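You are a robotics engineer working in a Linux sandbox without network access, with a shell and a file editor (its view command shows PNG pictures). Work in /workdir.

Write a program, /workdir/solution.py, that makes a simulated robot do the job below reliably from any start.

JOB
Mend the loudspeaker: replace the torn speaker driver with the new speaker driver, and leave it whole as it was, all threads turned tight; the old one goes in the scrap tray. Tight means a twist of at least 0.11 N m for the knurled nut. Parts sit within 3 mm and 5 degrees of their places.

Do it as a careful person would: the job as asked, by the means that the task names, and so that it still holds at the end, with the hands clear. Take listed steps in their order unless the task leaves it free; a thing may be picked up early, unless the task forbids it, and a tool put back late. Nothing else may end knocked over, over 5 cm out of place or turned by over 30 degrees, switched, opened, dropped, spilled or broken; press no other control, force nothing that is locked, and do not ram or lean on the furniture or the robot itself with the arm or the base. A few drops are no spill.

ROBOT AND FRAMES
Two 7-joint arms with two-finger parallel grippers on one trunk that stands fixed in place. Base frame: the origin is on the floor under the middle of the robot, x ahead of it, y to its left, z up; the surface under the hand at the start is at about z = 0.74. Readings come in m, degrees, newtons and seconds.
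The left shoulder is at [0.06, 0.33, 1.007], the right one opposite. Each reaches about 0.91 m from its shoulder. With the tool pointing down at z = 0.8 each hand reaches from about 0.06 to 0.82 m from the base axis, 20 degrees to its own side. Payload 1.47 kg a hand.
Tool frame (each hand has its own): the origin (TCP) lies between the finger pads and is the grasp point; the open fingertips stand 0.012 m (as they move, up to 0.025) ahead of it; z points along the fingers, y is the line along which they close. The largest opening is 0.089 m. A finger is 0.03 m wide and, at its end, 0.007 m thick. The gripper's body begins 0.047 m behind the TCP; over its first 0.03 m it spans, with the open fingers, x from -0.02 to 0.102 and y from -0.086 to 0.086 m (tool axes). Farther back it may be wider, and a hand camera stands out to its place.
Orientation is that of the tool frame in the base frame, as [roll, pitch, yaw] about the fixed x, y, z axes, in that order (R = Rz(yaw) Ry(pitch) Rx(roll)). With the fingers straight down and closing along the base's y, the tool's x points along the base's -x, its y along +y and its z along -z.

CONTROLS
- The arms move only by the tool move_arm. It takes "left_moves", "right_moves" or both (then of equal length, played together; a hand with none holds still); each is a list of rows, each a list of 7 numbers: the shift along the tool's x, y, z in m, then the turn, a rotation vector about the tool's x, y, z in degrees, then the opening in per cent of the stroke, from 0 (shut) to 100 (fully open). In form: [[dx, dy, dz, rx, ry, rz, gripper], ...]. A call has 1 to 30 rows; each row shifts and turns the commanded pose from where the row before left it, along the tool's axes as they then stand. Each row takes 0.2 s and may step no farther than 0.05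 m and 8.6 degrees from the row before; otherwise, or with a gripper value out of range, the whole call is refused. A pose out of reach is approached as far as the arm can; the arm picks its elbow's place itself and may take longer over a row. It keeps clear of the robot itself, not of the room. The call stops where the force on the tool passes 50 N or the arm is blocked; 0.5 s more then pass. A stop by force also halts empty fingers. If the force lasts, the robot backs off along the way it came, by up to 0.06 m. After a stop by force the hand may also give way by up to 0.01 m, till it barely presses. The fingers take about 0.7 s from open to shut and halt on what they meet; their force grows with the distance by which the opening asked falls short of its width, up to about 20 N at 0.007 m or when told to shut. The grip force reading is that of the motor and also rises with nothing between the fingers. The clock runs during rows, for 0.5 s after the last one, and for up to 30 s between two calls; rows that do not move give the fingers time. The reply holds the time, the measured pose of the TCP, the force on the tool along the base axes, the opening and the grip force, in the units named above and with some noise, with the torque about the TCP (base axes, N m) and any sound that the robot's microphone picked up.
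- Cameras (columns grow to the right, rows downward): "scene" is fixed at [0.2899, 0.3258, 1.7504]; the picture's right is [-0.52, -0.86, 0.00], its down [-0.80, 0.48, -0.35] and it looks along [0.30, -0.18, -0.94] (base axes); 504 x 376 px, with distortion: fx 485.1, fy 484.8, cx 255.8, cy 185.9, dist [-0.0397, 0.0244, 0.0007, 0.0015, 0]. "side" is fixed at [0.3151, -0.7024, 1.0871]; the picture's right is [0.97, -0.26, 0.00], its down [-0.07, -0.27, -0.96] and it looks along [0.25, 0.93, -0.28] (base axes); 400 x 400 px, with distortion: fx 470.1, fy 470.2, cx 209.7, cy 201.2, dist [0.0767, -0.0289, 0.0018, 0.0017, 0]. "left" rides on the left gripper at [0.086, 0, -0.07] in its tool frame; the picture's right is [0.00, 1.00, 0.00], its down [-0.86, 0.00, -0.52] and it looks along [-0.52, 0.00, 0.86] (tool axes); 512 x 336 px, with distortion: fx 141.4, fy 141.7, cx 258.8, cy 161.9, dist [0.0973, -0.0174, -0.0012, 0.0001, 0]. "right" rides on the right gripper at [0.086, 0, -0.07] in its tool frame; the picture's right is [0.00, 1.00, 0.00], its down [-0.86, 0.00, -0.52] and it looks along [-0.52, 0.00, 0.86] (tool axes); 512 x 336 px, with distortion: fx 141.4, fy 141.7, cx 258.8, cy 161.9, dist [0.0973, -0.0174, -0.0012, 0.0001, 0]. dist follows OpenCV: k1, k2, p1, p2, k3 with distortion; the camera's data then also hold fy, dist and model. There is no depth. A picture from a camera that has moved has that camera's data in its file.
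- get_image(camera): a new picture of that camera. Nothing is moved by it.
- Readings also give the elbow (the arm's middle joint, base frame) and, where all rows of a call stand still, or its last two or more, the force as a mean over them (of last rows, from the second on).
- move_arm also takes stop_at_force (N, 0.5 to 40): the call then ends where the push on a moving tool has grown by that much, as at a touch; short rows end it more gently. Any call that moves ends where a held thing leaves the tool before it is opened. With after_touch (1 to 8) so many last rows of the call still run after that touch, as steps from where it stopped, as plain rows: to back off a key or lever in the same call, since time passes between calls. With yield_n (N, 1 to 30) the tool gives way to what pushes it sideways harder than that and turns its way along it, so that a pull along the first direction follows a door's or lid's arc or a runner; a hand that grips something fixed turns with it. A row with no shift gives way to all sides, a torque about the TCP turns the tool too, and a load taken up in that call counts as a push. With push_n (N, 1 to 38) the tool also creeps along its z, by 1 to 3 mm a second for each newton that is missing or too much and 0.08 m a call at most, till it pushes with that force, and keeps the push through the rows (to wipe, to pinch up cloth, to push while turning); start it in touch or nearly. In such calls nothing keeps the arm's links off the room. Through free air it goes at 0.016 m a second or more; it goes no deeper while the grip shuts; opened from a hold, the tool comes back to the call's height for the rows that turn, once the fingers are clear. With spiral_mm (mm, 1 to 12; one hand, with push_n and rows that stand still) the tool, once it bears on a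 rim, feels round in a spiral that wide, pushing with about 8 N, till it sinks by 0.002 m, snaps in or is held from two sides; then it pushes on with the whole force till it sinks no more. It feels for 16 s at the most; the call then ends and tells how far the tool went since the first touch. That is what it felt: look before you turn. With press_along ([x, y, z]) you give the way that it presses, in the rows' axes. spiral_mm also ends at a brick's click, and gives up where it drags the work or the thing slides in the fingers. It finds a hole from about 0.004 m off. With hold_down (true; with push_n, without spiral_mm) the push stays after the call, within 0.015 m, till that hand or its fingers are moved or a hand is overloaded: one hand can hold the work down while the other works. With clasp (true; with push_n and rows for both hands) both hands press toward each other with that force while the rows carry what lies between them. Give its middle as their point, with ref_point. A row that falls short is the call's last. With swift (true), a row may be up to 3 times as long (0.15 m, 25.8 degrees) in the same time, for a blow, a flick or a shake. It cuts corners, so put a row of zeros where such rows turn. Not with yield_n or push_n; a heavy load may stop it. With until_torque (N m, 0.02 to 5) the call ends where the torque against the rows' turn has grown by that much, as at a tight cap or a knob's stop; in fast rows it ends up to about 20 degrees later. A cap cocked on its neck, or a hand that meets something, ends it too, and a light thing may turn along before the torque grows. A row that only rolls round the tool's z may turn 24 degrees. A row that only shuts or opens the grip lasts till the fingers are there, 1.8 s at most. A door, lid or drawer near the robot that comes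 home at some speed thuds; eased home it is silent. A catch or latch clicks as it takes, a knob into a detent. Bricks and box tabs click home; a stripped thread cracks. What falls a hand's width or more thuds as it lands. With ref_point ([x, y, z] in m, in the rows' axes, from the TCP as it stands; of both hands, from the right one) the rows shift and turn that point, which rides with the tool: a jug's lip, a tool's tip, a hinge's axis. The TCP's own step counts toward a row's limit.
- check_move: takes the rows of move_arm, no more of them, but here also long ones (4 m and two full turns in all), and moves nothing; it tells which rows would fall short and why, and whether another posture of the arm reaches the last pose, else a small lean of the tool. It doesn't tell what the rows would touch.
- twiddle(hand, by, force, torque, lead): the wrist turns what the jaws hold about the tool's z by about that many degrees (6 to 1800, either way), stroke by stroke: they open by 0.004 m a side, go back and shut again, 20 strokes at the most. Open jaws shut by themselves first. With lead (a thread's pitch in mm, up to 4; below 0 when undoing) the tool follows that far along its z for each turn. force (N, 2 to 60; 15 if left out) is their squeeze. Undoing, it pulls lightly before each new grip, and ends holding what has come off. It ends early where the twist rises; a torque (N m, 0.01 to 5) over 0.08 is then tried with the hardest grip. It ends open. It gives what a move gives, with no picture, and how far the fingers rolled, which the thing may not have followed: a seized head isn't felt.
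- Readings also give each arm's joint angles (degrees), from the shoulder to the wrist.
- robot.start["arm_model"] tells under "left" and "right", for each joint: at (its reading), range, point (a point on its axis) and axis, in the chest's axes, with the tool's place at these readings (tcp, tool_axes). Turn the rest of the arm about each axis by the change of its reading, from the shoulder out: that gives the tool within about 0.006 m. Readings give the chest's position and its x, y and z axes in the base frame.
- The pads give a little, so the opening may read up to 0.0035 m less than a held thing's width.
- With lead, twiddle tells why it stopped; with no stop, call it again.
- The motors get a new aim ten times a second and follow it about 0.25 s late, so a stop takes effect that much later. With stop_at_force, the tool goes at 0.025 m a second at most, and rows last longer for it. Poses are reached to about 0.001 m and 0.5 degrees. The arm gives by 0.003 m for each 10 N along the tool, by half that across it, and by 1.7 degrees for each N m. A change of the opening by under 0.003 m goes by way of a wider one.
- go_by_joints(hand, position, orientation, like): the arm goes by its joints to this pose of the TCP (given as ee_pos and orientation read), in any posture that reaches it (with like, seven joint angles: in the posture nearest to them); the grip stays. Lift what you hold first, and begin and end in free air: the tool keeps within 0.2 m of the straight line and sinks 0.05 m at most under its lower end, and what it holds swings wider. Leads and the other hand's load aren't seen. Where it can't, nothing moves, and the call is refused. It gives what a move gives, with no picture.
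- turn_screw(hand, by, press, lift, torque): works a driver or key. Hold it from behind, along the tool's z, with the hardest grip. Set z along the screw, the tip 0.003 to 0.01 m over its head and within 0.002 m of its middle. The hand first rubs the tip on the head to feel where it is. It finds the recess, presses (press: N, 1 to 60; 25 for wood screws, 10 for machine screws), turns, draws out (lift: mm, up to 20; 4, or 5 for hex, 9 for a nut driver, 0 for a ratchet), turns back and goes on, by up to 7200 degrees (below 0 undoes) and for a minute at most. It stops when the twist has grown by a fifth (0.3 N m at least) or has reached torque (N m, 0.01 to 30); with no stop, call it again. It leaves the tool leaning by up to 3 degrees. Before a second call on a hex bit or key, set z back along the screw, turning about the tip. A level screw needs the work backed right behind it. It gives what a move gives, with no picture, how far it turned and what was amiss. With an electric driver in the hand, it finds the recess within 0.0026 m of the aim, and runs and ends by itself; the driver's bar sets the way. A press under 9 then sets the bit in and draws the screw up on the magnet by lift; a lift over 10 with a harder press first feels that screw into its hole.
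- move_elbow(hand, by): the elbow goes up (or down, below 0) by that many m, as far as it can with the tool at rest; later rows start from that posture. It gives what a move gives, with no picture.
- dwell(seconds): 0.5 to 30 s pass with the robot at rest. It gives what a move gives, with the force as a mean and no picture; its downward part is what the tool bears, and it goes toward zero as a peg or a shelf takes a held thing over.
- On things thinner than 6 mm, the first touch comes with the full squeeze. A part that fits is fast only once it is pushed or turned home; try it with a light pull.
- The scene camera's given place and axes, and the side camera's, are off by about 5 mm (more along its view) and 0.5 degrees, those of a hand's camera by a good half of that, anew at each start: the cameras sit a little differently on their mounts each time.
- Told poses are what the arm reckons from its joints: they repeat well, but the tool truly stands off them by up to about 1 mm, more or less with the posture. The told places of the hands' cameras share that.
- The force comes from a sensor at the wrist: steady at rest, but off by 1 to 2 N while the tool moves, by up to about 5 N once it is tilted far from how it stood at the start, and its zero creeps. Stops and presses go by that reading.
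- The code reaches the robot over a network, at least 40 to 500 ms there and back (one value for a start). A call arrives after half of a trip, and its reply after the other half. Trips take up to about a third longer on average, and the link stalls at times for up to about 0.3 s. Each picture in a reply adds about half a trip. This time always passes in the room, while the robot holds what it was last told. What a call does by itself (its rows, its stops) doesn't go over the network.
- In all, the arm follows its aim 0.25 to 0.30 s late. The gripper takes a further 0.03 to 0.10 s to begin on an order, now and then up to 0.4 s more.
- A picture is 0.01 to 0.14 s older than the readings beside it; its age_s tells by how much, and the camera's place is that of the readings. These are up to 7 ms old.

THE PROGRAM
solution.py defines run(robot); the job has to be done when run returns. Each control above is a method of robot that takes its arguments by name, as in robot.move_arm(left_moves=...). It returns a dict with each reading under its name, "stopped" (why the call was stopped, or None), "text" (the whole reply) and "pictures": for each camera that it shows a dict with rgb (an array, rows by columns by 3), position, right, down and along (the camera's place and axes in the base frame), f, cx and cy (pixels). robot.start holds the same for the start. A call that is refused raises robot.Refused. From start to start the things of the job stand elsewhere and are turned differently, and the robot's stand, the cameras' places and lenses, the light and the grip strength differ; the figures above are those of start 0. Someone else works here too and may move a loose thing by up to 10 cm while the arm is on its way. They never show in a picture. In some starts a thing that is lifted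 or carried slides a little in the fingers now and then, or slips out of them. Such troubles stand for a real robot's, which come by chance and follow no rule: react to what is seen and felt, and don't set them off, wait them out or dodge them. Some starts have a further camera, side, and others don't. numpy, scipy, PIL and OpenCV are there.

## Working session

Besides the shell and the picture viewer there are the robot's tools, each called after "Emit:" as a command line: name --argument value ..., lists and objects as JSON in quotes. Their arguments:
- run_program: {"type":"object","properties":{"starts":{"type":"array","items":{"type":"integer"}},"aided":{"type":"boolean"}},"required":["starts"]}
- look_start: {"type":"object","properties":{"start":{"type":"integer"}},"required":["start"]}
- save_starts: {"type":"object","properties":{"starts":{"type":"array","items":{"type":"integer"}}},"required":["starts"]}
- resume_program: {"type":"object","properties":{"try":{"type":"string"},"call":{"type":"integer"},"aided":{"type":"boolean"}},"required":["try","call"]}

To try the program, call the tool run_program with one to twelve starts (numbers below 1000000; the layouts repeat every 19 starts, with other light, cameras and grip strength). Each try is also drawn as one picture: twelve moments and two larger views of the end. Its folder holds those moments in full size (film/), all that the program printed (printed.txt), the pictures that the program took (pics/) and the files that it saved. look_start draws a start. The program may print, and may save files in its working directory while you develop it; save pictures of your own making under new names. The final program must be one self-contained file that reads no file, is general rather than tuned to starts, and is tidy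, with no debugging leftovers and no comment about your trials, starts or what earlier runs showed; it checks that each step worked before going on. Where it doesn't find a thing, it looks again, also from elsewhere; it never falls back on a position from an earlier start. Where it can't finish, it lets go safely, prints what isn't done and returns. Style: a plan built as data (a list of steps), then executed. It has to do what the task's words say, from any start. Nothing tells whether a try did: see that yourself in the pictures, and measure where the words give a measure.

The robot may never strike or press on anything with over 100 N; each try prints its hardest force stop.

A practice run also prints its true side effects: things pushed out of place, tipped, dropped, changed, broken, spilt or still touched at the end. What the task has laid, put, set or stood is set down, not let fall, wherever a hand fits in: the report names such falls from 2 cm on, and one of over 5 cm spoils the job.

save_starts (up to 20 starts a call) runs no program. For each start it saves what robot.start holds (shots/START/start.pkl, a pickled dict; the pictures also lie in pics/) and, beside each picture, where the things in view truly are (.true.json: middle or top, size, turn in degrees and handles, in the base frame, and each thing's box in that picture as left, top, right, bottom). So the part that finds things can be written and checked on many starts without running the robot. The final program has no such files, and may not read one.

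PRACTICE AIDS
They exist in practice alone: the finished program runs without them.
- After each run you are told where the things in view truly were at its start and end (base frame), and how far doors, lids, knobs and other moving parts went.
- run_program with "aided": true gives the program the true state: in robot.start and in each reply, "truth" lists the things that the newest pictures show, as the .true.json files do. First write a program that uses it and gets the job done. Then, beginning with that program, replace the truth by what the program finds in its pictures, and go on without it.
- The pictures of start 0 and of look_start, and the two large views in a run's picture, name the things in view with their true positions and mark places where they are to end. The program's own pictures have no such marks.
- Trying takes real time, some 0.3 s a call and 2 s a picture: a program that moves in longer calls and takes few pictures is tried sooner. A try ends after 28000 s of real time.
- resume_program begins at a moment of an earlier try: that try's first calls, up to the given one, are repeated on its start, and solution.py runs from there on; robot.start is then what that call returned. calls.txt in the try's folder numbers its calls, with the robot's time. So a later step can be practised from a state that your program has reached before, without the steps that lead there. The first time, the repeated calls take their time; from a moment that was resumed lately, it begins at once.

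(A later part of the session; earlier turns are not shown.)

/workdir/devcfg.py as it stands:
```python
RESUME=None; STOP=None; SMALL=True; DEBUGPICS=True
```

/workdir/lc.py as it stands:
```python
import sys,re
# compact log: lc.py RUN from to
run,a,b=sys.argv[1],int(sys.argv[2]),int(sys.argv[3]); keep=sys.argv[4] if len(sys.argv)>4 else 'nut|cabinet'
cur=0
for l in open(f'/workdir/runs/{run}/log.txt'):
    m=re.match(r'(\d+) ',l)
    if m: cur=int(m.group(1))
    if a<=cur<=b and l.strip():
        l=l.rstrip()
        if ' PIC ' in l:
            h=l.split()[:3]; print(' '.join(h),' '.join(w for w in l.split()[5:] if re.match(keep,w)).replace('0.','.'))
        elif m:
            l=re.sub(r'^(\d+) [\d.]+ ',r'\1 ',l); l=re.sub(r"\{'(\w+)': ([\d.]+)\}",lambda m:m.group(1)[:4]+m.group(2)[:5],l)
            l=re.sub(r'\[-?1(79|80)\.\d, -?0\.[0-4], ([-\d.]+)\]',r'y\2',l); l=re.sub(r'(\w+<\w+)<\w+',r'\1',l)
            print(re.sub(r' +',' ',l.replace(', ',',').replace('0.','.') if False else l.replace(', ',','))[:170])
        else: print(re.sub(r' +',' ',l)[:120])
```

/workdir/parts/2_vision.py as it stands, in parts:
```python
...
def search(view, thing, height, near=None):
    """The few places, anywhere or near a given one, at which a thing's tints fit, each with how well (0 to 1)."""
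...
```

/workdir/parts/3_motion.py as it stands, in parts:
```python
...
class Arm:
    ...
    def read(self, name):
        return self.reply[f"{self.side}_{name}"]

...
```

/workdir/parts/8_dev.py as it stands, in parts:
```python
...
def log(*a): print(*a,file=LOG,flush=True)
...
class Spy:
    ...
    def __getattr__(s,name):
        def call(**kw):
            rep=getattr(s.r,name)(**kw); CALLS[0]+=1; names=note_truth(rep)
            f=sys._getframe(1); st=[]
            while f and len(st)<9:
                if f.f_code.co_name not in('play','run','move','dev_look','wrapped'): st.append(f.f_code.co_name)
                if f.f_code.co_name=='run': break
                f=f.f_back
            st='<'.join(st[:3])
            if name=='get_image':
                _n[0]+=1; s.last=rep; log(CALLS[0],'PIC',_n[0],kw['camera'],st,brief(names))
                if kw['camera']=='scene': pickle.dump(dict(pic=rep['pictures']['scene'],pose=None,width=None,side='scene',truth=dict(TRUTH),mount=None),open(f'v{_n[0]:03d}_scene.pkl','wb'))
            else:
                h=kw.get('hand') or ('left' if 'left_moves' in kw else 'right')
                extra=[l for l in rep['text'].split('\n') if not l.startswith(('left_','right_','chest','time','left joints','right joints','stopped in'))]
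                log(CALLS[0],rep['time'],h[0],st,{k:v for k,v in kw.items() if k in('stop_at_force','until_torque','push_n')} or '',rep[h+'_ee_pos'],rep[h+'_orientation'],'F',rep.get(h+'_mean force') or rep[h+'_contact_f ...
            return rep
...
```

```bash
cd /workdir; python3 lc.py 036_start36 407 424 'zzz' | grep -v 'refine' | cut -c1-130; echo; python3 lc.py 036_start29 360 376 zzz | grep -v 'refine' | cut -c1-130; grep -n '50 N\|passed' runs/036_start29/log.txt | cut -c1-250
```

```text
407 PIC 36 
 find_bore [0.4616 0.2014 0.832 ] off [ 0.6403 -0.2785]
408 l glide<grip_nut [0.4625,0.2002,0.8664] y32.4 F [-0.2,-0.3,0.5] T -0.01 w 0.0262 0.1
409 l glide<grip_nut [0.4609,0.2023,0.866] y32.9 F [0.2,0.3,0.1] T 0.02 w 0.0262 0.1
410 l lower<grip_nut stop3.0 [0.4612,0.2023,0.8472] y33.1 F [0.1,0.7,0.1] T 0.01 w 0.0262 0.1
411 l fingers<grip_nut [0.4612,0.2023,0.8473] y33.1 F [0.33,0.26,0.51] T 0.02 w 0.0137 28.2
412 l rise<fit_nut [0.4607,0.2025,0.8656] y33.1 F [0.1,0.2,-0.2] T 0.01 w 0.0137 28.4
413 l glide<fit_nut [0.478,0.2175,0.8654] y33.1 F [-0.2,0.4,0.2] T 0.01 w 0.0137 27.9
414 l glide<fit_nut [0.4798,0.2157,0.866] y33.1 F [0.0,0.5,0.1] T 0.01 w 0.0137 27.8
415 l lower<fit_nut stop2.0 [0.4801,0.2154,0.8581] y33.1 F [-0.2,0.5,0.3] T 0.01 w 0.0137 27.7 row 6 TOUCH
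416 l fit_nut<action push2.5 [0.4776,0.2157,0.8522] y33.0 F [-7.19,2.1,3.14] T 0.04 w 0.0129 28.3
417 l fit_nut<action [0.4776,0.2157,0.8522] y33.0 F [-10.5,2.9,9.8] T 0.04 w 0.0129 27.9
418 l turn_nut<fit_nut [0.4799,0.2173,0.8513] y-159.1 F [-3.3,4.7,5.5] T 0.02 w 0.0129 27.8
419 l load<nut_is_caught [0.4798,0.2173,0.8513] y-159.1 F [-3.22,4.73,5.6] T 0.01 w 0.0129 28.1
420 l nut_is_caught<fit_nut [0.4798,0.2173,0.8513] y-159.1 F [-0.9,4.6,-0.1] T 0.01 w 0.0129 27.4
421 l load<nut_is_caught [0.4798,0.2173,0.8513] y-159.1 F [-0.62,4.42,-0.48] T 0.01 w 0.0129 27.7
422 l nut_is_caught<fit_nut [0.4798,0.2173,0.8513] y-159.1 F [-4.0,5.2,5.7] T 0.02 w 0.0129 27.4
423 l fingers<release_nut [0.481,0.2172,0.853] [-180.0,0.6,-159.1] F [-0.6,1.27,1.76] T 0.02 w 0.022 0.1
424 l rise<release_nut [0.4798,0.2156,0.8759] y-159.7 F [0.9,0.4,-0.1] T 0.0 w 0.022 0.1
===== 12 screw nut 2 down after call 424

360 l fingers<grip_nut [0.6705,0.1056,0.8465] y8.4 F [-0.25,-0.11,1.04] T 0.01 w 0.0128 28.4
361 l rise<fit_nut [0.6706,0.1052,0.8647] y8.4 F [-0.3,-0.4,0.6] T 0.01 w 0.0128 27.6
362 l glide<fit_nut [0.6471,0.1002,0.8641] y8.4 F [-0.2,0.2,0.7] T 0.0 w 0.0128 28.0
363 l glide<fit_nut [0.6481,0.0996,0.8656] y7.9 F [-0.1,-0.3,0.6] T 0.01 w 0.0128 28.1
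364 l lower<fit_nut stop2.0 [0.6485,0.0992,0.8537] y7.9 F [0.0,-0.6,1.3] T 0.01 w 0.0128 27.4 row 7 TOUCH
365 l fit_nut<action [0.6484,0.0993,0.8537] y7.9 F [2.3,-1.2,2.2] T 0.02 w 0.0128 28.3
366 l turn_nut<fit_nut [0.65,0.0995,0.8535] y-166.0 F [7.1,-1.8,-0.9] T 0.04 w 0.0128 28.1
367 l load<nut_is_caught [0.65,0.0995,0.8535] y-166.1 F [6.57,-2.16,-0.79] T 0.02 w 0.0128 27.7
368 l nut_is_caught<fit_nut [0.6496,0.0994,0.8538] y-166.1 F [6.6,-2.5,-2.6] T 0.02 w 0.0128 27.7
369 l load<nut_is_caught [0.6493,0.0994,0.8539] y-166.1 F [6.53,-2.58,-2.66] T 0.02 w 0.0128 27.9
370 l rise<fit_nut [0.6455,0.0988,0.8566] [-179.9,-0.6,-166.2] F [2.3,-3.2,-9.6] T 0.02 w 0.0128 28.1
371 l glide<fit_nut [0.6489,0.1005,0.8671] y8.5 F [-0.4,-0.2,0.6] T 0.01 w 0.0128 27.8
372 l glide<fit_nut [0.6459,0.0988,0.8642] y8.5 F [-0.1,-0.2,0.6] T 0.01 w 0.0128 28.2
373 l glide<fit_nut [0.6473,0.1,0.8654] y8.5 F [-0.2,-0.3,0.6] T 0.01 w 0.0128 27.6
374 l lower<fit_nut stop2.0 [0.6471,0.1,0.859] y8.5 F [-0.4,-0.6,1.0] T 0.01 w 0.0128 27.7 row 5 TOUCH
375 l fit_nut<action push2.5 [0.6469,0.0999,0.8587] y8.1 F [0.65,-2.37,2.51] T 0.01 w 0.0128 27.7
376 l fit_nut<action [0.6469,0.0997,0.8586] y8.2 F [-0.7,-1.8,4.4] T 0.01 w 0.0128 27.6
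626:512 931.8 l fit_nut<action<carry_out {'push_n': 2.5} [0.6243, 0.0988, 0.8585] [-179.8, 0.2, 30.1] F [-0.4, -0.2, 0.1] T 0.01 w 0.0128 28.1  row 3 the force on the tool passed its limit at 50 N (the readings are from after the stop) ['heard: thud'
627:513 932.8 l fit_nut<action<carry_out  [0.624, 0.0991, 0.8564] [179.8, 0.0, 30.1] F [-0.2, -0.3, 0.0] T 0.01 w 0.0128 27.9  ['stops so far: 1, the hardest at 50 N']
628:514 935.5 l turn_nut<fit_nut<action  [0.6236, 0.0989, 0.8566] [-179.9, 0.0, -166.2] F [0.1, -0.1, 0.2] T 0.01 w 0.0128 27.8  ['stops so far: 1, the hardest at 50 N']
629:515 936.9 l load<nut_is_caught<fit_nut  [0.6236, 0.0988, 0.8565] [-179.9, 0.0, -166.2] F [-0.19, -0.28, 0.01] T 0.01 w 0.0128 28.4  ['stops so far: 1, the hardest at 50 N']
630:516 937.9 l nut_is_caught<fit_nut<action  [0.6236, 0.0988, 0.8586] [-179.9, 0.0, -166.2] F [-0.3, -0.4, -0.1] T 0.01 w 0.0128 27.9  ['stops so far: 1, the hardest at 50 N']
631:517 939.3 l load<nut_is_caught<fit_nut  [0.6236, 0.0988, 0.8584] [-179.9, 0.0, -166.2] F [-0.17, -0.22, -0.08] T 0.01 w 0.0128 27.8  ['stops so far: 1, the hardest at 50 N']
632:518 940.5 l rise<fit_nut<action  [0.6242, 0.099, 0.8645] [-179.8, 0.0, -166.2] F [-0.3, -0.3, 0.0] T 0.01 w 0.0128 27.2  ['stops so far: 1, the hardest at 50 N']
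633:519 942.9 l glide<fit_nut<action  [0.6241, 0.0993, 0.8648] [179.6, -0.2, 11.9] F [-0.1, -0.2, 0.0] T 0.01 w 0.0128 27.8  ['stops so far: 1, the hardest at 50 N']
634:520 943.9 l glide<fit_nut<action  [0.6229, 0.0993, 0.8648] [179.6, -0.3, 12.2] F [-0.2, -0.4, 0.0] T 0.01 w 0.0128 27.9  ['stops so far: 1, the hardest at 50 N']
635:521 946.2 l lower<fit_nut<action {'stop_at_force': 2.0} [0.623, 0.0991, 0.8502] [179.6, -0.2, 12.2] F [-0.1, -0.2, -0.1] T 0.01 w 0.0128 27.8  ['stops so far: 1, the hardest at 50 N']
636:522 947.2 l fit_nut<action<carry_out  [0.6231, 0.0991, 0.8497] [179.6, -0.2, 12.2] F [-0.2, 0.0, 0.0] T 0.01 w 0.0128 28.1  ['stops so far: 1, the hardest at 50 N']
637:523 949.6 l turn_nut<fit_nut<action  [0.6227, 0.0987, 0.8499] [-179.8, 0.1, -166.6] F [-0.1, -0.3, 0.4] T 0.0 w 0.0128 28.3  ['stops so far: 1, the hardest at 50 N']
638:524 951.0 l load<nut_is_caught<fit_nut  [0.6227, 0.0988, 0.85] [-179.8, 0.1, -166.4] F [-0.1, -0.22, 0.01] T 0.01 w 0.0128 28.1  ['stops so far: 1, the hardest at 50 N']
639:525 952.0 l nut_is_caught<fit_nut<action  [0.6228, 0.0991, 0.8523] [-179.8, 0.1, -166.4] F [-0.3, -0.3, -0.1] T 0.0 w 0.0128 27.9  ['stops so far: 1, the hardest at 50 N']
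640:526 953.4 l load<nut_is_caught<fit_nut  [0.6227, 0.0991, 0.8521] [-179.8, 0.1, -166.4] F [-0.24, -0.33, -0.07] T 0.01 w 0.0128 27.8  ['stops so far: 1, the hardest at 50 N']
641:527 954.8 l rise<fit_nut<action  [0.6231, 0.0991, 0.8634] [-179.8, 0.1, -166.4] F [-0.1, -0.3, 0.1] T 0.01 w 0.0128 28.2  ['stops so far: 1, the hardest at 50 N']
642:528 957.2 l glide<fit_nut<action  [0.6232, 0.099, 0.8639] [179.6, 0.0, 11.7] F [-0.2, -0.3, 0.0] T 0.01 w 0.0128 27.7  ['stops so far: 1, the hardest at 50 N']
643:529 958.3 l glide<fit_nut<action  [0.6246, 0.0997, 0.8641] [179.6, 0.0, 12.2] F [-0.3, -0.2, 0.2] T 0.01 w 0.0128 27.9  ['stops so far: 1, the hardest at 50 N']
644:530 959.3 l glide<fit_nut<action  [0.6259, 0.0992, 0.865] [-179.9, -0.3, 12.1] F [-0.3, -0.4, 0.1] T 0.0 w 0.0128 27.6  ['stops so far: 1, the hardest at 50 N']
645:531 961.5 l lower<fit_nut<action {'stop_at_force': 2.0} [0.6256, 0.0993, 0.8517] [-179.9, -0.3, 12.1] F [-0.2, -0.2, 0.1] T 0.01 w 0.0128 27.2  ['stops so far: 1, the hardest at 50 N']
646:532 962.5 l fit_nut<action<carry_out  [0.6258, 0.0991, 0.851] [-179.9, -0.3, 12.1] F [-0.3, -0.3, 0.2] T 0.01 w 0.0128 28.2  ['stops so far: 1, the hardest at 50 N']
647:533 965.1 l turn_nut<fit_nut<action  [0.6261, 0.0995, 0.8507] [179.7, 0.1, -166.3] F [-0.1, -0.2, 0.0] T 0.01 w 0.0128 27.4  ['stops so far: 1, the hardest at 50 N']
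648:534 966.5 l load<nut_is_caught<fit_nut  [0.6261, 0.0995, 0.8506] [179.8, 0.1, -166.3] F [-0.17, -0.35, 0.0] T 0.01 w 0.0128 27.5  ['stops so far: 1, the hardest at 50 N']
649:535 967.5 l nut_is_caught<fit_nut<action  [0.6259, 0.0996, 0.8536] [179.8, 0.1, -166.3] F [-0.5, -0.3, -0.1] T 0.01 w 0.0128 27.7  ['stops so far: 1, the hardest at 50 N']
650:536 968.9 l load<nut_is_caught<fit_nut  [0.6258, 0.0996, 0.8534] [179.8, 0.1, -166.3] F [-0.33, -0.3, -0.06] T 0.01 w 0.0128 28.3  ['stops so far: 1, the hardest at 50 N']
651:537 970.3 l rise<fit_nut<action  [0.6263, 0.0994, 0.8644] [179.8, 0.1, -166.2] F [-0.2, -0.6, 0.2] T 0.0 w 0.0128 28.0  ['stops so far: 1, the hardest at 50 N']
652:538 972.7 l glide<fit_nut<action  [0.6264, 0.0986, 0.8653] [-179.8, -0.1, 11.6] F [0.1, -0.4, 0.2] T 0.0 w 0.0128 27.8  ['stops so far: 1, the hardest at 50 N']
653:539 973.7 l glide<fit_nut<action  [0.6251, 0.1003, 0.8647] [-179.8, 0.0, 11.7] F [-0.3, -0.3, 0.2] T 0.01 w 0.0128 27.6  ['stops so far: 1, the hardest at 50 N']
654:540 975.9 l lower<fit_nut<action {'stop_at_force': 2.0} [0.6254, 0.0999, 0.851] [-179.7, 0.0, 11.6] F [-0.1, -0.3, 0.2] T 0.01 w 0.0128 28.6  ['stops so far: 1, the hardest at 50 N']
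655:541 976.9 l fit_nut<action<carry_out  [0.625, 0.0999, 0.8498] [-179.8, 0.0, 11.6] F [-0.2, -0.2, 0.2] T 0.01 w 0.0128 28.4  ['stops so far: 1, the hardest at 50 N']
656:542 979.3 l turn_nut<fit_nut<action  [0.6257, 0.0998, 0.8506] [179.6, 0.0, -166.2] F [0.2, 0.0, 0.0] T 0.01 w 0.0128 27.7  ['stops so far: 1, the hardest at 50 N']
657:543 980.7 l load<nut_is_caught<fit_nut  [0.6252, 0.0997, 0.8506] [179.6, 0.0, -166.0] F [-0.21, -0.41, 0.08] T 0.0 w 0.0128 28.0  ['stops so far: 1, the hardest at 50 N']
658:544 981.7 l nut_is_caught<fit_nut<action  [0.6251, 0.0998, 0.8528] [179.6, 0.0, -166.5] F [0.0, -0.3, 0.0] T 0.01 w 0.0128 28.0  ['stops so far: 1, the hardest at 50 N']
659:545 983.0 l load<nut_is_caught<fit_nut  [0.625, 0.0998, 0.8526] [179.6, 0.0, -166.5] F [0.05, -0.24, 0.12] T 0.0 w 0.0128 27.4  ['stops so far: 1, the hardest at 50 N']
660:546 984.4 l rise<fit_nut<action  [0.625, 0.0997, 0.864] [179.6, 0.0, -166.5] F [-0.2, -0.3, 0.0] T 0.01 w 0.0128 28.0  ['stops so far: 1, the hardest at 50 N']
661:547 986.8 l glide<fit_nut<action  [0.6254, 0.0996, 0.8647] [-179.5, -0.1, 11.8] F [0.0, 0.1, 0.1] T 0.0 w 0.0128 28.3  ['stops so far: 1, the hardest at 50 N']
662:548 987.8 l glide<fit_nut<action  [0.6257, 0.0976, 0.8644] [-179.6, -0.1, 11.8] F [-0.1, -0.2, 0.1] T 0.0 w 0.0128 27.8  ['stops so far: 1, the hardest at 50 N']
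663:549 988.8 l glide<fit_nut<action  [0.6246, 0.0982, 0.8653] [180.0, 0.1, 12.3] F [-0.1, -0.3, 0.3] T 0.01 w 0.0128 27.6  ['stops so far: 1, the hardest at 50 N']
664:550 991.1 l lower<fit_nut<action {'stop_at_force': 2.0} [0.6246, 0.0986, 0.8519] [180.0, 0.2, 12.3] F [-0.1, -0.2, 0.2] T 0.01 w 0.0128 27.6  ['stops so far: 1, the hardest at 50 N']
665:551 992.1 l fit_nut<action<carry_out  [0.6245, 0.0985, 0.8508] [180.0, 0.2, 12.3] F [0.0, -0.2, 0.1] T 0.01 w 0.0128 27.8  ['stops so far: 1, the hardest at 50 N']
666:552 994.5 l turn_nut<fit_nut<action  [0.6248, 0.0983, 0.8511] [-179.7, -0.1, -165.9] F [0.1, -0.2, -0.3] T 0.01 w 0.0128 28.1  ['stops so far: 1, the hardest at 50 N']
667:553 995.9 l load<nut_is_caught<fit_nut  [0.6248, 0.0982, 0.8511] [-179.7, -0.1, -165.9] F [0.02, -0.24, 0.03] T 0.01 w 0.0128 28.5  ['stops so far: 1, the hardest at 50 N']
668:554 997.0 l nut_is_caught<fit_nut<action  [0.6248, 0.0982, 0.8532] [-179.7, -0.1, -165.9] F [0.0, -0.2, -0.2] T 0.01 w 0.0128 28.1  ['stops so far: 1, the hardest at 50 N']
669:555 998.4 l load<nut_is_caught<fit_nut  [0.6248, 0.0982, 0.853] [-179.7, -0.1, -165.9] F [-0.06, -0.21, -0.12] T 0.01 w 0.0128 27.3  ['stops so far: 1, the hardest at 50 N']
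670:556 999.8 l rise<fit_nut<action  [0.6248, 0.0984, 0.8648] [-179.7, -0.1, -165.9] F [-0.1, -0.3, -0.2] T 0.01 w 0.0128 27.9  ['stops so far: 1, the hardest at 50 N']
671:557 1002.3 l glide<fit_nut<action  [0.6246, 0.0986, 0.865] [179.8, -0.3, 12.2] F [0.0, -0.3, 0.0] T 0.01 w 0.0128 28.1  ['stops so far: 1, the hardest at 50 N']
672:558 1003.3 l glide<fit_nut<action  [0.6226, 0.0991, 0.8654] [179.8, -0.3, 12.1] F [-0.1, -0.2, -0.2] T 0.01 w 0.0128 28.1  ['stops so far: 1, the hardest at 50 N']
673:559 1005.5 l lower<fit_nut<action {'stop_at_force': 2.0} [0.6226, 0.0993, 0.8517] [179.8, -0.3, 12.1] F [0.1, -0.1, 0.2] T 0.01 w 0.0128 27.9  ['stops so far: 1, the hardest at 50 N']
674:560 1006.5 l fit_nut<action<carry_out  [0.6226, 0.0994, 0.8504] [179.8, -0.3, 12.1] F [0.1, -0.2, 0.2] T 0.01 w 0.0128 28.6  ['stops so far: 1, the hardest at 50 N']
675:561 1009.0 l turn_nut<fit_nut<action  [0.6222, 0.0992, 0.8505] [-179.7, -0.3, -166.3] F [-0.2, -0.6, -0.2] T 0.01 w 0.0128 28.2  ['stops so far: 1, the hardest at 50 N']
676:562 1010.4 l load<nut_is_caught<fit_nut  [0.6224, 0.099, 0.8508] [-179.7, -0.3, -166.2] F [0.01, -0.28, -0.07] T 0.01 w 0.0128 28.0  ['stops so far: 1, the hardest at 50 N']
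677:563 1011.4 l nut_is_caught<fit_nut<action  [0.6223, 0.0989, 0.8528] [-179.7, -0.3, -166.2] F [0.2, -0.3, 0.0] T 0.01 w 0.0128 28.0  ['stops so far: 1, the hardest at 50 N']
678:564 1012.8 l load<nut_is_caught<fit_nut  [0.6223, 0.0988, 0.8527] [-179.7, -0.3, -166.2] F [-0.05, -0.25, -0.14] T 0.01 w 0.0128 28.3  ['stops so far: 1, the hardest at 50 N']
679:565 1014.2 l rise<fit_nut<action  [0.6221, 0.099, 0.8645] [-179.7, -0.2, -166.2] F [-0.2, -0.1, -0.2] T 0.01 w 0.0128 27.9  ['stops so far: 1, the hardest at 50 N']
680:566 1016.6 l glide<fit_nut<action  [0.6224, 0.0987, 0.8641] [179.8, -0.2, 12.1] F [0.1, -0.3, 0.0] T 0.02 w 0.0128 28.1  ['stops so far: 1, the hardest at 50 N']
681:567 1017.6 l glide<fit_nut<action  [0.6261, 0.1, 0.864] [179.8, -0.1, 12.5] F [-0.2, -0.4, -0.1] T 0.01 w 0.0128 27.7  ['stops so far: 1, the hardest at 50 N']
682:568 1018.6 l glide<fit_nut<action  [0.6272, 0.0994, 0.8655] [180.0, 0.2, 11.9] F [-0.1, -0.2, -0.2] T 0.01 w 0.0128 28.0  ['stops so far: 1, the hardest at 50 N']
683:569 1020.8 l lower<fit_nut<action {'stop_at_force': 2.0} [0.6269, 0.0995, 0.8523] [180.0, 0.2, 11.9] F [0.1, -0.2, 0.1] T 0.01 w 0.0128 28.0  ['stops so far: 1, the hardest at 50 N']
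684:570 1021.9 l fit_nut<action<carry_out  [0.6266, 0.0996, 0.8518] [180.0, 0.3, 11.9] F [-0.1, -0.4, 0.2] T 0.01 w 0.0128 28.1  ['stops so far: 1, the hardest at 50 N']
685:571 1024.4 l turn_nut<fit_nut<action  [0.6264, 0.0992, 0.8516] [-180.0, -0.1, -166.0] F [-0.2, -0.1, 0.0] T 0.01 w 0.0128 27.8  ['stops so far: 1, the hardest at 50 N']
686:572 1025.8 l load<nut_is_caught<fit_nut  [0.6263, 0.0988, 0.8515] [-179.9, -0.2, -166.1] F [-0.03, -0.23, 0.09] T 0.01 w 0.0128 27.6  ['stops so far: 1, the hardest at 50 N']
687:573 1026.8 l nut_is_caught<fit_nut<action  [0.6264, 0.099, 0.8535] [-179.9, -0.1, -166.1] F [0.1, -0.3, 0.0] T 0.01 w 0.0128 27.5  ['stops so far: 1, the hardest at 50 N']
688:574 1028.2 l load<nut_is_caught<fit_nut  [0.6263, 0.099, 0.8533] [-179.9, -0.2, -166.1] F [-0.03, -0.36, -0.07] T 0.01 w 0.0128 28.2  ['stops so far: 1, the hardest at 50 N']
689:575 1029.6 l rise<fit_nut<action  [0.626, 0.0994, 0.8652] [-179.9, -0.2, -166.1] F [0.0, -0.4, -0.1] T 0.01 w 0.0128 28.1  ['stops so far: 1, the hardest at 50 N']
690:576 1032.0 l glide<fit_nut<action  [0.6267, 0.0996, 0.8649] [179.8, 0.0, 12.0] F [0.0, 0.0, 0.1] T 0.01 w 0.0128 28.2  ['stops so far: 1, the hardest at 50 N']
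691:577 1033.0 l glide<fit_nut<action  [0.6246, 0.0991, 0.865] [179.9, 0.0, 11.8] F [-0.3, -0.1, -0.1] T 0.01 w 0.0128 27.8  ['stops so far: 1, the hardest at 50 N']
692:578 1035.2 l lower<fit_nut<action {'stop_at_force': 2.0} [0.6245, 0.099, 0.8517] [179.8, 0.0, 11.8] F [-0.1, -0.4, 0.1] T 0.01 w 0.0128 27.9  ['stops so far: 1, the hardest at 50 N']
693:579 1036.3 l fit_nut<action<carry_out  [0.6246, 0.0989, 0.8509] [179.8, 0.0, 11.8] F [0.1, -0.3, 0.0] T 0.01 w 0.0128 27.9  ['stops so far: 1, the hardest at 50 N']
< truncated lines 107-239 >
...ll_round  [0.6403, 0.1078, 0.8901] [179.8, 0.1, 24.3] F [0.2, 0.2, 0.0] T 0.0 w 0.0887 0.3  ['stops so far: 1, the hardest at 50 N']
883:748 1241.0 l glide<hover<look_all_round  [0.6404, 0.1077, 0.8904] [179.9, 0.1, 24.0] F [0.11, 0.0, -0.05] T 0.01 w 0.0887 0.0  ['stops so far: 1, the hardest at 50 N']
884:749 1242.5 l travel<hover<look_all_round  [0.6407, 0.1066, 0.8908] [-179.7, 0.1, 24.1] F [0.1, 0.0, -0.1] T 0.01 w 0.0887 0.1  ['stops so far: 1, the hardest at 50 N']
885:750 1243.5 l look<look_all_round<retrieve_nut  [0.6407, 0.1067, 0.8904] [-179.7, 0.1, 24.1] F [0.09, 0.11, -0.2] T 0.01 w 0.0887 0.1  ['stops so far: 1, the hardest at 50 N']
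887:752 1245.5 l glide<hover<look_all_round  [0.6407, 0.1066, 0.8902] [180.0, 0.1, 114.1] F [0.1, -0.4, 0.3] T 0.0 w 0.0887 0.0  ['stops so far: 1, the hardest at 50 N']
888:753 1246.5 l glide<hover<look_all_round  [0.6406, 0.1067, 0.8899] [180.0, 0.0, 113.9] F [0.1, -0.11, 0.03] T 0.01 w 0.0887 0.0  ['stops so far: 1, the hardest at 50 N']
889:754 1247.5 l look<look_all_round<retrieve_nut  [0.6406, 0.1067, 0.8899] [180.0, 0.0, 113.9] F [0.14, -0.03, -0.04] T 0.01 w 0.0887 0.1  ['stops so far: 1, the hardest at 50 N']
892:756 1252.0 l glide<hover<look_all_round  [0.6408, 0.107, 0.8902] [179.9, -0.1, -156.1] F [0.2, 0.1, 0.1] T 0.01 w 0.0887 0.1  ['stops so far: 1, the hardest at 50 N']
893:757 1253.2 l glide<hover<look_all_round  [0.6357, 0.1648, 0.8903] [179.9, 0.2, -151.1] F [-0.2, -0.2, -0.2] T 0.01 w 0.0887 0.1  ['stops so far: 1, the hardest at 50 N']
894:758 1254.8 l travel<hover<look_all_round  [0.6355, 0.164, 0.8898] [179.8, -0.1, -151.1] F [0.3, 0.1, -0.1] T 0.02 w 0.0887 0.1  ['stops so far: 1, the hardest at 50 N']
895:759 1255.8 l look<look_all_round<retrieve_nut  [0.6355, 0.1643, 0.8897] [179.8, 0.0, -151.1] F [0.04, -0.09, -0.18] T 0.01 w 0.0887 0.1  ['stops so far: 1, the hardest at 50 N']
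897:761 1257.8 l glide<hover<look_all_round  [0.6357, 0.1648, 0.8896] [179.8, -0.1, -60.8] F [0.0, 0.0, -0.3] T 0.01 w 0.0887 0.0  ['stops so far: 1, the hardest at 50 N']
898:762 1258.8 l glide<hover<look_all_round  [0.6357, 0.1647, 0.8898] [179.8, -0.1, -61.1] F [0.06, -0.07, -0.06] T 0.01 w 0.0887 0.1  ['stops so far: 1, the hardest at 50 N']
899:763 1259.8 l look<look_all_round<retrieve_nut  [0.6357, 0.1647, 0.8897] [179.8, -0.1, -61.2] F [0.05, -0.07, -0.08] T 0.01 w 0.0887 0.1  ['stops so far: 1, the hardest at 50 N']
901:765 1261.9 l glide<hover<look_all_round  [0.6356, 0.1644, 0.8908] [179.9, 0.1, 28.9] F [0.1, 0.1, -0.2] T 0.01 w 0.0887 0.1  ['stops so far: 1, the hardest at 50 N']
902:766 1262.8 l glide<hover<look_all_round  [0.6357, 0.1652, 0.8905] [180.0, 0.2, 29.0] F [0.13, -0.04, -0.23] T 0.01 w 0.0887 0.1  ['stops so far: 1, the hardest at 50 N']
903:767 1264.4 l travel<hover<look_all_round  [0.6352, 0.1645, 0.8903] [-179.9, 0.0, 29.1] F [-0.1, 0.0, 0.0] T 0.01 w 0.0887 0.2  ['stops so far: 1, the hardest at 50 N']
904:768 1265.4 l look<look_all_round<retrieve_nut  [0.6353, 0.1648, 0.8899] [-179.9, 0.1, 29.1] F [0.05, -0.07, -0.21] T 0.01 w 0.0887 0.1  ['stops so far: 1, the hardest at 50 N']
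906:770 1267.5 l glide<hover<look_all_round  [0.6353, 0.165, 0.8902] [-180.0, 0.2, 119.0] F [0.0, 0.2, -0.4] T 0.01 w 0.0887 0.0  ['stops so far: 1, the hardest at 50 N']
907:771 1268.6 l glide<hover<look_all_round  [0.6354, 0.1649, 0.8904] [180.0, 0.3, 118.9] F [0.09, -0.03, -0.31] T 0.02 w 0.0887 0.0  ['stops so far: 1, the hardest at 50 N']
908:772 1269.5 l look<look_all_round<retrieve_nut  [0.6354, 0.1649, 0.8904] [180.0, 0.2, 118.9] F [0.09, -0.06, -0.32] T 0.02 w 0.0887 0.1  ['stops so far: 1, the hardest at 50 N']
911:774 1274.3 l glide<hover<look_all_round  [0.6357, 0.1648, 0.8907] [180.0, 0.2, -151.1] F [0.0, 0.0, -0.2] T 0.01 w 0.0887 0.1  ['stops so far: 1, the hardest at 50 N']
912:775 1275.5 l glide<hover<look_all_round  [0.6302, 0.2279, 0.8901] [180.0, 0.1, -145.0] F [0.0, -0.1, -0.1] T 0.02 w 0.0887 0.0  ['stops so far: 1, the hardest at 50 N']
913:776 1277.0 l travel<hover<look_all_round  [0.6304, 0.2287, 0.8901] [-179.8, -0.1, -145.0] F [0.0, 0.0, -0.2] T 0.01 w 0.0887 0.0  ['stops so far: 1, the hardest at 50 N']
914:777 1278.0 l look<look_all_round<retrieve_nut  [0.6304, 0.2287, 0.8901] [-179.9, -0.1, -145.0] F [-0.05, -0.09, -0.33] T 0.01 w 0.0887 0.0  ['stops so far: 1, the hardest at 50 N']
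916:779 1279.9 l glide<hover<look_all_round  [0.6305, 0.229, 0.89] [-179.9, -0.2, -54.8] F [0.0, 0.0, 0.0] T 0.01 w 0.0887 0.1  ['stops so far: 1, the hardest at 50 N']
917:780 1281.0 l glide<hover<look_all_round  [0.6305, 0.2286, 0.8903] [-179.9, -0.2, -55.2] F [0.0, -0.05, -0.07] T 0.01 w 0.0887 0.2  ['stops so far: 1, the hardest at 50 N']
918:781 1282.0 l look<look_all_round<retrieve_nut  [0.6305, 0.2286, 0.8903] [-179.9, -0.2, -55.2] F [-0.02, -0.06, -0.1] T 0.01 w 0.0887 0.1  ['stops so far: 1, the hardest at 50 N']
920:783 1283.9 l glide<hover<look_all_round  [0.6306, 0.229, 0.8898] [179.8, 0.0, 35.1] F [-0.2, -0.1, -0.3] T 0.01 w 0.0887 0.1  ['stops so far: 1, the hardest at 50 N']
921:784 1284.9 l glide<hover<look_all_round  [0.6304, 0.2288, 0.8903] [179.8, 0.0, 34.7] F [-0.07, 0.02, -0.21] T 0.01 w 0.0887 0.0  ['stops so far: 1, the hardest at 50 N']
922:785 1286.4 l travel<hover<look_all_round  [0.6306, 0.2288, 0.8909] [180.0, 0.0, 35.0] F [-0.1, -0.2, -0.2] T 0.01 w 0.0887 0.0  ['stops so far: 1, the hardest at 50 N']
923:786 1287.4 l look<look_all_round<retrieve_nut  [0.6305, 0.2289, 0.8904] [180.0, 0.0, 35.0] F [-0.04, 0.0, -0.19] T 0.01 w 0.0887 0.0  ['stops so far: 1, the hardest at 50 N']
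925:788 1289.4 l glide<hover<look_all_round  [0.6304, 0.2292, 0.8901] [180.0, 0.2, 125.3] F [-0.2, 0.0, 0.0] T 0.01 w 0.0887 0.0  ['stops so far: 1, the hardest at 50 N']
926:789 1290.4 l glide<hover<look_all_round  [0.6305, 0.229, 0.8905] [179.9, 0.3, 125.0] F [-0.09, 0.0, -0.12] T 0.01 w 0.0887 0.1  ['stops so far: 1, the hardest at 50 N']
927:790 1291.4 l look<look_all_round<retrieve_nut  [0.6305, 0.229, 0.8905] [179.9, 0.3, 125.0] F [-0.12, -0.03, -0.16] T 0.01 w 0.0887 0.2  ['stops so far: 1, the hardest at 50 N']
930:792 1293.8 l rise<empty_hands<recover  [0.63, 0.2291, 0.91] [-180.0, 0.1, 125.0] F [-0.2, -0.1, -0.3] T 0.01 w 0.0887 0.1  ['stops so far: 1, the hardest at 50 N']
931:793 1295.6 l glide<hover<spot  [0.6301, 0.2288, 0.9103] [-179.8, -0.1, 28.0] F [-0.1, 0.4, -0.1] T 0.02 w 0.0887 0.1  ['stops so far: 1, the hardest at 50 N']
932:794 1297.0 l glide<hover<spot  [0.598, 0.1514, 0.9648] [-180.0, -0.3, 20.1] F [0.1, 0.1, -0.5] T 0.01 w 0.0887 0.0  ['stops so far: 1, the hardest at 50 N']
933:795 1298.1 l travel<hover<spot  [0.5981, 0.1509, 0.9648] [179.9, -0.2, 20.1] F [-0.1, 0.2, -0.4] T 0.01 w 0.0887 0.1  ['stops so far: 1, the hardest at 50 N']
934:796 1299.1 l look<glance<spot  [0.5981, 0.1509, 0.9648] [179.9, -0.2, 20.1] F [-0.12, 0.11, -0.28] T 0.01 w 0.0887 0.1  ['stops so far: 1, the hardest at 50 N']
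938:798 1300.5 l fingers<retrieve_nut<recover  [0.5981, 0.1509, 0.9648] [179.9, -0.2, 20.1] F [-0.16, 0.09, -0.26] T 0.01 w 0.0887 0.1  ['stops so far: 1, the hardest at 50 N']
939:799 1303.0 l glide<hover<look_all_round  [0.5981, 0.151, 0.9652] [-179.9, 0.0, -153.4] F [-0.1, 0.2, -0.4] T 0.02 w 0.0887 0.0  ['stops so far: 1, the hardest at 50 N']
940:800 1305.2 l glide<hover<look_all_round  [0.6408, 0.1073, 0.8914] [-179.9, 0.0, -155.9] F [-0.3, 0.1, -0.3] T 0.01 w 0.0887 0.0  ['stops so far: 1, the hardest at 50 N']
941:801 1306.8 l travel<hover<look_all_round  [0.6403, 0.1064, 0.8913] [179.9, 0.0, -156.1] F [-0.1, 0.0, -0.4] T 0.01 w 0.0887 0.0  ['stops so far: 1, the hardest at 50 N']
942:802 1307.8 l look<look_all_round<retrieve_nut  [0.6404, 0.1065, 0.8913] [179.9, 0.0, -156.1] F [-0.17, 0.08, -0.28] T 0.01 w 0.0887 0.1  ['stops so far: 1, the hardest at 50 N']
944:804 1309.9 l glide<hover<look_all_round  [0.6406, 0.1069, 0.891] [179.8, -0.1, -66.1] F [-0.3, 0.3, -0.3] T 0.01 w 0.0887 0.1  ['stops so far: 1, the hardest at 50 N']
945:805 1310.9 l glide<hover<look_all_round  [0.6407, 0.1071, 0.891] [179.8, -0.1, -66.3] F [-0.2, 0.22, -0.25] T 0.01 w 0.0887 0.1  ['stops so far: 1, the hardest at 50 N']
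946:806 1312.0 l look<look_all_round<retrieve_nut  [0.6407, 0.1071, 0.891] [179.8, -0.1, -66.3] F [-0.19, 0.3, -0.21] T 0.01 w 0.0887 0.0  ['stops so far: 1, the hardest at 50 N']
948:808 1314.8 l glide<hover<look_all_round  [0.6404, 0.1061, 0.8905] [-179.8, -0.1, 24.0] F [-0.1, 0.0, -0.1] T 0.01 w 0.0887 0.0  ['stops so far: 1, the hardest at 50 N']
949:809 1315.8 l glide<hover<look_all_round  [0.6405, 0.1063, 0.8906] [-179.8, -0.1, 24.0] F [-0.06, 0.23, -0.19] T 0.01 w 0.0887 0.0  ['stops so far: 1, the hardest at 50 N']
950:810 1317.4 l travel<hover<look_all_round  [0.6405, 0.1068, 0.8905] [-179.7, 0.0, 23.8] F [-0.2, 0.0, -0.5] T 0.01 w 0.0887 0.1  ['stops so far: 1, the hardest at 50 N']
951:811 1318.4 l look<look_all_round<retrieve_nut  [0.6404, 0.1067, 0.8903] [-179.6, 0.1, 23.8] F [-0.13, 0.16, -0.31] T 0.01 w 0.0887 0.0  ['stops so far: 1, the hardest at 50 N']
953:813 1320.4 l glide<hover<look_all_round  [0.6403, 0.1064, 0.8903] [179.9, 0.1, 114.2] F [-0.1, 0.1, -0.4] T 0.01 w 0.0887 0.0  ['stops so far: 1, the hardest at 50 N']
954:814 1321.4 l glide<hover<look_all_round  [0.6403, 0.1065, 0.8904] [179.8, 0.1, 113.9] F [-0.07, 0.13, -0.35] T 0.01 w 0.0887 0.1  ['stops so far: 1, the hardest at 50 N']
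955:815 1322.4 l look<look_all_round<retrieve_nut  [0.6403, 0.1065, 0.8904] [179.8, 0.1, 113.9] F [-0.05, 0.11, -0.33] T 0.01 w 0.0887 0.1  ['stops so far: 1, the hardest at 50 N']
958:817 1327.0 l glide<hover<look_all_round  [0.6402, 0.1066, 0.8896] [179.9, 0.1, -156.1] F [0.1, 0.1, -0.3] T 0.02 w 0.0887 0.0  ['stops so far: 1, the hardest at 50 N']
959:818 1328.4 l glide<hover<look_all_round  [0.6358, 0.1649, 0.8902] [-179.8, 0.0, -150.9] F [0.2, 0.1, -0.2] T 0.01 w 0.0887 0.0  ['stops so far: 1, the hardest at 50 N']
960:819 1329.9 l travel<hover<look_all_round  [0.6355, 0.1646, 0.8898] [-180.0, 0.0, -151.2] F [0.0, 0.3, -0.3] T 0.01 w 0.0887 0.0  ['stops so far: 1, the hardest at 50 N']
961:820 1331.0 l look<look_all_round<retrieve_nut  [0.6356, 0.1647, 0.8898] [179.9, 0.1, -151.2] F [0.0, -0.01, -0.35] T 0.01 w 0.0887 0.1  ['stops so far: 1, the hardest at 50 N']
963:822 1332.9 l glide<hover<look_all_round  [0.6357, 0.1645, 0.8898] [179.9, -0.1, -61.0] F [0.0, 0.3, -0.4] T 0.01 w 0.0887 0.1  ['stops so far: 1, the hardest at 50 N']
964:823 1333.9 l glide<hover<look_all_round  [0.6358, 0.1649, 0.89] [179.9, -0.1, -61.2] F [0.09, 0.06, -0.28] T 0.01 w 0.0887 0.0  ['stops so far: 1, the hardest at 50 N']
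965:824 1334.9 l look<look_all_round<retrieve_nut  [0.6358, 0.1649, 0.8899] [179.9, -0.1, -61.2] F [0.05, 0.02, -0.27] T 0.01 w 0.0887 0.1  ['stops so far: 1, the hardest at 50 N']
967:826 1336.9 l glide<hover<look_all_round  [0.6353, 0.1642, 0.8901] [179.9, 0.3, 29.4] F [0.1, 0.2, -0.3] T 0.02 w 0.0887 0.1  ['stops so far: 1, the hardest at 50 N']
968:827 1338.0 l glide<hover<look_all_round  [0.6354, 0.1642, 0.8902] [179.9, 0.3, 29.1] F [-0.01, 0.09, -0.32] T 0.01 w 0.0887 0.1  ['stops so far: 1, the hardest at 50 N']
969:828 1339.5 l travel<hover<look_all_round  [0.636, 0.1646, 0.8907] [-179.8, 0.1, 29.1] F [0.0, 0.1, -0.5] T 0.01 w 0.0887 0.1  ['stops so far: 1, the hardest at 50 N']
970:829 1340.5 l look<look_all_round<retrieve_nut  [0.6359, 0.1649, 0.8902] [-179.8, 0.2, 29.1] F [0.07, 0.14, -0.39] T 0.02 w 0.0887 0.1  ['stops so far: 1, the hardest at 50 N']
972:831 1342.5 l glide<hover<look_all_round  [0.636, 0.1643, 0.8897] [180.0, 0.1, 119.3] F [0.1, 0.0, -0.4] T 0.01 w 0.0887 0.1  ['stops so far: 1, the hardest at 50 N']
973:832 1343.5 l glide<hover<look_all_round  [0.6356, 0.164, 0.8898] [179.9, 0.0, 118.9] F [-0.03, 0.06, -0.36] T 0.01 w 0.0887 0.0  ['stops so far: 1, the hardest at 50 N']
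974:833 1344.5 l look<look_all_round<retrieve_nut  [0.6356, 0.164, 0.8898] [179.9, 0.0, 118.9] F [-0.04, 0.06, -0.34] T 0.01 w 0.0887 0.0  ['stops so far: 1, the hardest at 50 N']
977:835 1349.2 l glide<hover<look_all_round  [0.6356, 0.1645, 0.8895] [-179.9, 0.1, -151.1] F [0.1, -0.1, -0.2] T 0.02 w 0.0887 0.0  ['stops so far: 1, the hardest at 50 N']
978:836 1350.5 l glide<hover<look_all_round  [0.6304, 0.2287, 0.8896] [-180.0, 0.2, -145.2] F [-0.1, 0.3, -0.3] T 0.02 w 0.0887 0.1  ['stops so far: 1, the hardest at 50 N']
979:837 1352.1 l travel<hover<look_all_round  [0.6301, 0.2286, 0.8899] [-180.0, 0.0, -145.3] F [0.1, 0.1, -0.6] T 0.01 w 0.0887 0.0  ['stops so far: 1, the hardest at 50 N']
980:838 1353.1 l look<look_all_round<retrieve_nut  [0.63, 0.2285, 0.89] [-180.0, 0.0, -145.3] F [0.01, 0.23, -0.4] T 0.01 w 0.0887 0.0  ['stops so far: 1, the hardest at 50 N']
982:840 1355.1 l glide<hover<look_all_round  [0.6301, 0.2292, 0.8896] [179.9, -0.1, -54.9] F [0.1, -0.1, -0.5] T 0.02 w 0.0887 0.0  ['stops so far: 1, the hardest at 50 N']
983:841 1356.1 l glide<hover<look_all_round  [0.6301, 0.2288, 0.89] [179.9, -0.1, -55.2] F [0.09, 0.12, -0.44] T 0.02 w 0.0887 0.0  ['stops so far: 1, the hardest at 50 N']
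984:842 1357.0 l look<look_all_round<retrieve_nut  [0.63, 0.2288, 0.8899] [179.9, -0.1, -55.2] F [0.05, 0.14, -0.47] T 0.02 w 0.0887 0.1  ['stops so far: 1, the hardest at 50 N']
986:844 1359.1 l glide<hover<look_all_round  [0.6304, 0.2286, 0.8897] [-180.0, 0.2, 35.0] F [0.2, 0.4, -0.3] T 0.02 w 0.0887 0.1  ['stops so far: 1, the hardest at 50 N']
987:845 1360.2 l glide<hover<look_all_round  [0.6301, 0.2283, 0.8896] [-180.0, 0.2, 34.9] F [0.03, 0.23, -0.24] T 0.02 w 0.0887 0.1  ['stops so far: 1, the hardest at 50 N']
988:846 1361.7 l travel<hover<look_all_round  [0.6307, 0.2283, 0.89] [-179.9, 0.0, 34.9] F [0.0, 0.0, -0.5] T 0.01 w 0.0887 0.0  ['stops so far: 1, the hardest at 50 N']
989:847 1362.7 l look<look_all_round<retrieve_nut  [0.6307, 0.2284, 0.8896] [-179.9, 0.0, 34.9] F [0.03, 0.09, -0.32] T 0.01 w 0.0887 0.1  ['stops so far: 1, the hardest at 50 N']
991:849 1364.7 l glide<hover<look_all_round  [0.6307, 0.2288, 0.8899] [180.0, 0.2, 125.3] F [0.0, 0.2, -0.3] T 0.01 w 0.0887 0.1  ['stops so far: 1, the hardest at 50 N']
992:850 1365.7 l glide<hover<look_all_round  [0.6308, 0.2286, 0.89] [180.0, 0.2, 124.9] F [0.01, 0.06, -0.38] T 0.01 w 0.0887 0.0  ['stops so far: 1, the hardest at 50 N']
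993:851 1366.7 l look<look_all_round<retrieve_nut  [0.6308, 0.2286, 0.89] [180.0, 0.2, 124.9] F [-0.04, 0.04, -0.4] T 0.01 w 0.0887 0.1  ['stops so far: 1, the hardest at 50 N']
996:853 1369.0 l rise<empty_hands<give_up  [0.63, 0.2287, 0.9095] [180.0, 0.2, 124.9] F [0.0, 0.0, -0.2] T 0.01 w 0.0887 0.1  ['stops so far: 1, the hardest at 50 N']
997:854 1370.5 l rise<rest<give_up  [0.6297, 0.2282, 1.0307] [179.9, 0.2, 125.0] F [-0.6, 0.4, -0.1] T 0.01 w 0.0887 0.1  ['stops so far: 1, the hardest at 50 N']
998:855 1375.1 l travel<rest<give_up  [0.2498, 0.5495, 1.08] [-179.9, 0.1, -0.1] F [-0.1, 0.2, -0.5] T 0.02 w 0.0887 0.1  ['stops so far: 1, the hardest at 50 N']
```

```bash
cd /workdir; sed -i "s/if not l.startswith(('left_','right_','chest','time',/if not l.startswith(('left_','right_','chest','time','stops so far',/" parts/8_dev.py; cat > t19.py <<'E'
import re,glob,sys,numpy as np
rows=[]
for f in sorted(glob.glob(f'runs/{sys.argv[1]}_*/log.txt')):
    L=open(f).read().split('\n'); i=0
    def pos(l): return np.array(eval(re.search(r'(\[[-\d., e]+\])',l).group(1)))
    for i,l in enumerate(L):
        m=re.match(r'\s+find_bore \[([-\d. ]+)\]',l)
        if not m: continue
        top=np.array(m.group(1).split(),float); j=i+1; g=0
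        while 'glide<grip_nut' in L[j]: g+=1; j+=1
        e=(pos(L[j])-top)[:2]*1000; p1=pos(L[j+1]); w=re.search(r' w ([\d.]+)',L[j+1]).group(1); j+=3; g2=0; gl=[]
        while 'glide<fit_nut' in L[j]: g2+=1; gl.append(pos(L[j])); j+=1
        if 'lower<fit_nut' not in L[j]: continue
        z=pos(L[j])[2]-p1[2]
        k=j; n=0; mx=0
        while not L[k].startswith(('=====','!!!!!')):
            n+='lower<fit_nut' in L[k]
            m=re.search(r' F (\[[^]]*\])',L[k])
            if m: mx=max(mx,np.hypot(*eval(m.group(1))[:2]))
            k+=1
        rows.append((f.split('/')[1][-2:],g,round(np.hypot(*e),1),g2,round(1000*z,1),n,round(mx,1),w))
for key in ((1,1),(1,2),(2,1),(2,2)):
    R=[r for r in rows if (r[1],r[3])==key]
    print(key,len(R)); print('  ',' '.join(f"{r[0]}:e{r[2]},z{r[4]},n{r[5]},F{r[6]}" for r in R))
E
python3 t19.py 036
```

```text
(1, 1) 37
   24:e0.5,z7.2,n1,F3.8 24:e0.4,z6.6,n1,F2.8 24:e0.1,z7.3,n1,F2.6 24:e0.3,z10.9,n1,F4.5 26:e0.4,z7.0,n1,F2.2 26:e0.3,z10.7,n1,F3.8 26:e0.2,z10.6,n1,F2.4 26:e0.0,z10.8,n4,F2.6 29:e0.5,z6.7,n1,F3.8 29:e0.5,z10.6,n8,F0.6 31:e0.6,z7.3,n1,F7.1 31:e0.3,z11.6,n3,F7.5 31:e0.2,z7.3,n1,F4.6 31:e0.5,z11.0,n1,F4.3 33:e0.2,z7.0,n1,F2.2 33:e0.4,z10.3,n1,F3.9 33:e0.3,z7.5,n1,F2.4 33:e0.3,z11.2,n1,F4.1 35:e0.2,z7.0,n1,F8.7 35:e0.2,z7.3,n1,F2.5 35:e0.6,z9.7,n1,F3.6 35:e0.5,z10.4,n1,F5.4 36:e0.3,z7.3,n1,F5.5 37:e0.6,z7.0,n1,F4.0 37:e0.3,z7.1,n1,F3.7 37:e0.6,z7.0,n1,F2.8 37:e0.3,z10.5,n1,F3.8 38:e0.5,z7.0,n1,F4.3 38:e0.4,z11.0,n1,F4.0 38:e0.3,z10.6,n1,F7.0 39:e0.4,z10.2,n1,F4.9 39:e0.2,z7.3,n1,F2.7 39:e0.4,z10.6,n1,F7.1 40:e0.3,z7.2,n1,F5.5 40:e0.5,z10.4,n1,F6.5 40:e0.1,z7.1,n1,F4.4 40:e0.4,z7.3,n1,F4.7
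(1, 2) 1
   39:e0.3,z7.1,n1,F4.8
(2, 1) 1
   38:e0.5,z7.1,n2,F4.9
(2, 2) 2
   29:e1.0,z7.2,n2,F8.5 36:e1.0,z10.8,n1,F10.9
```

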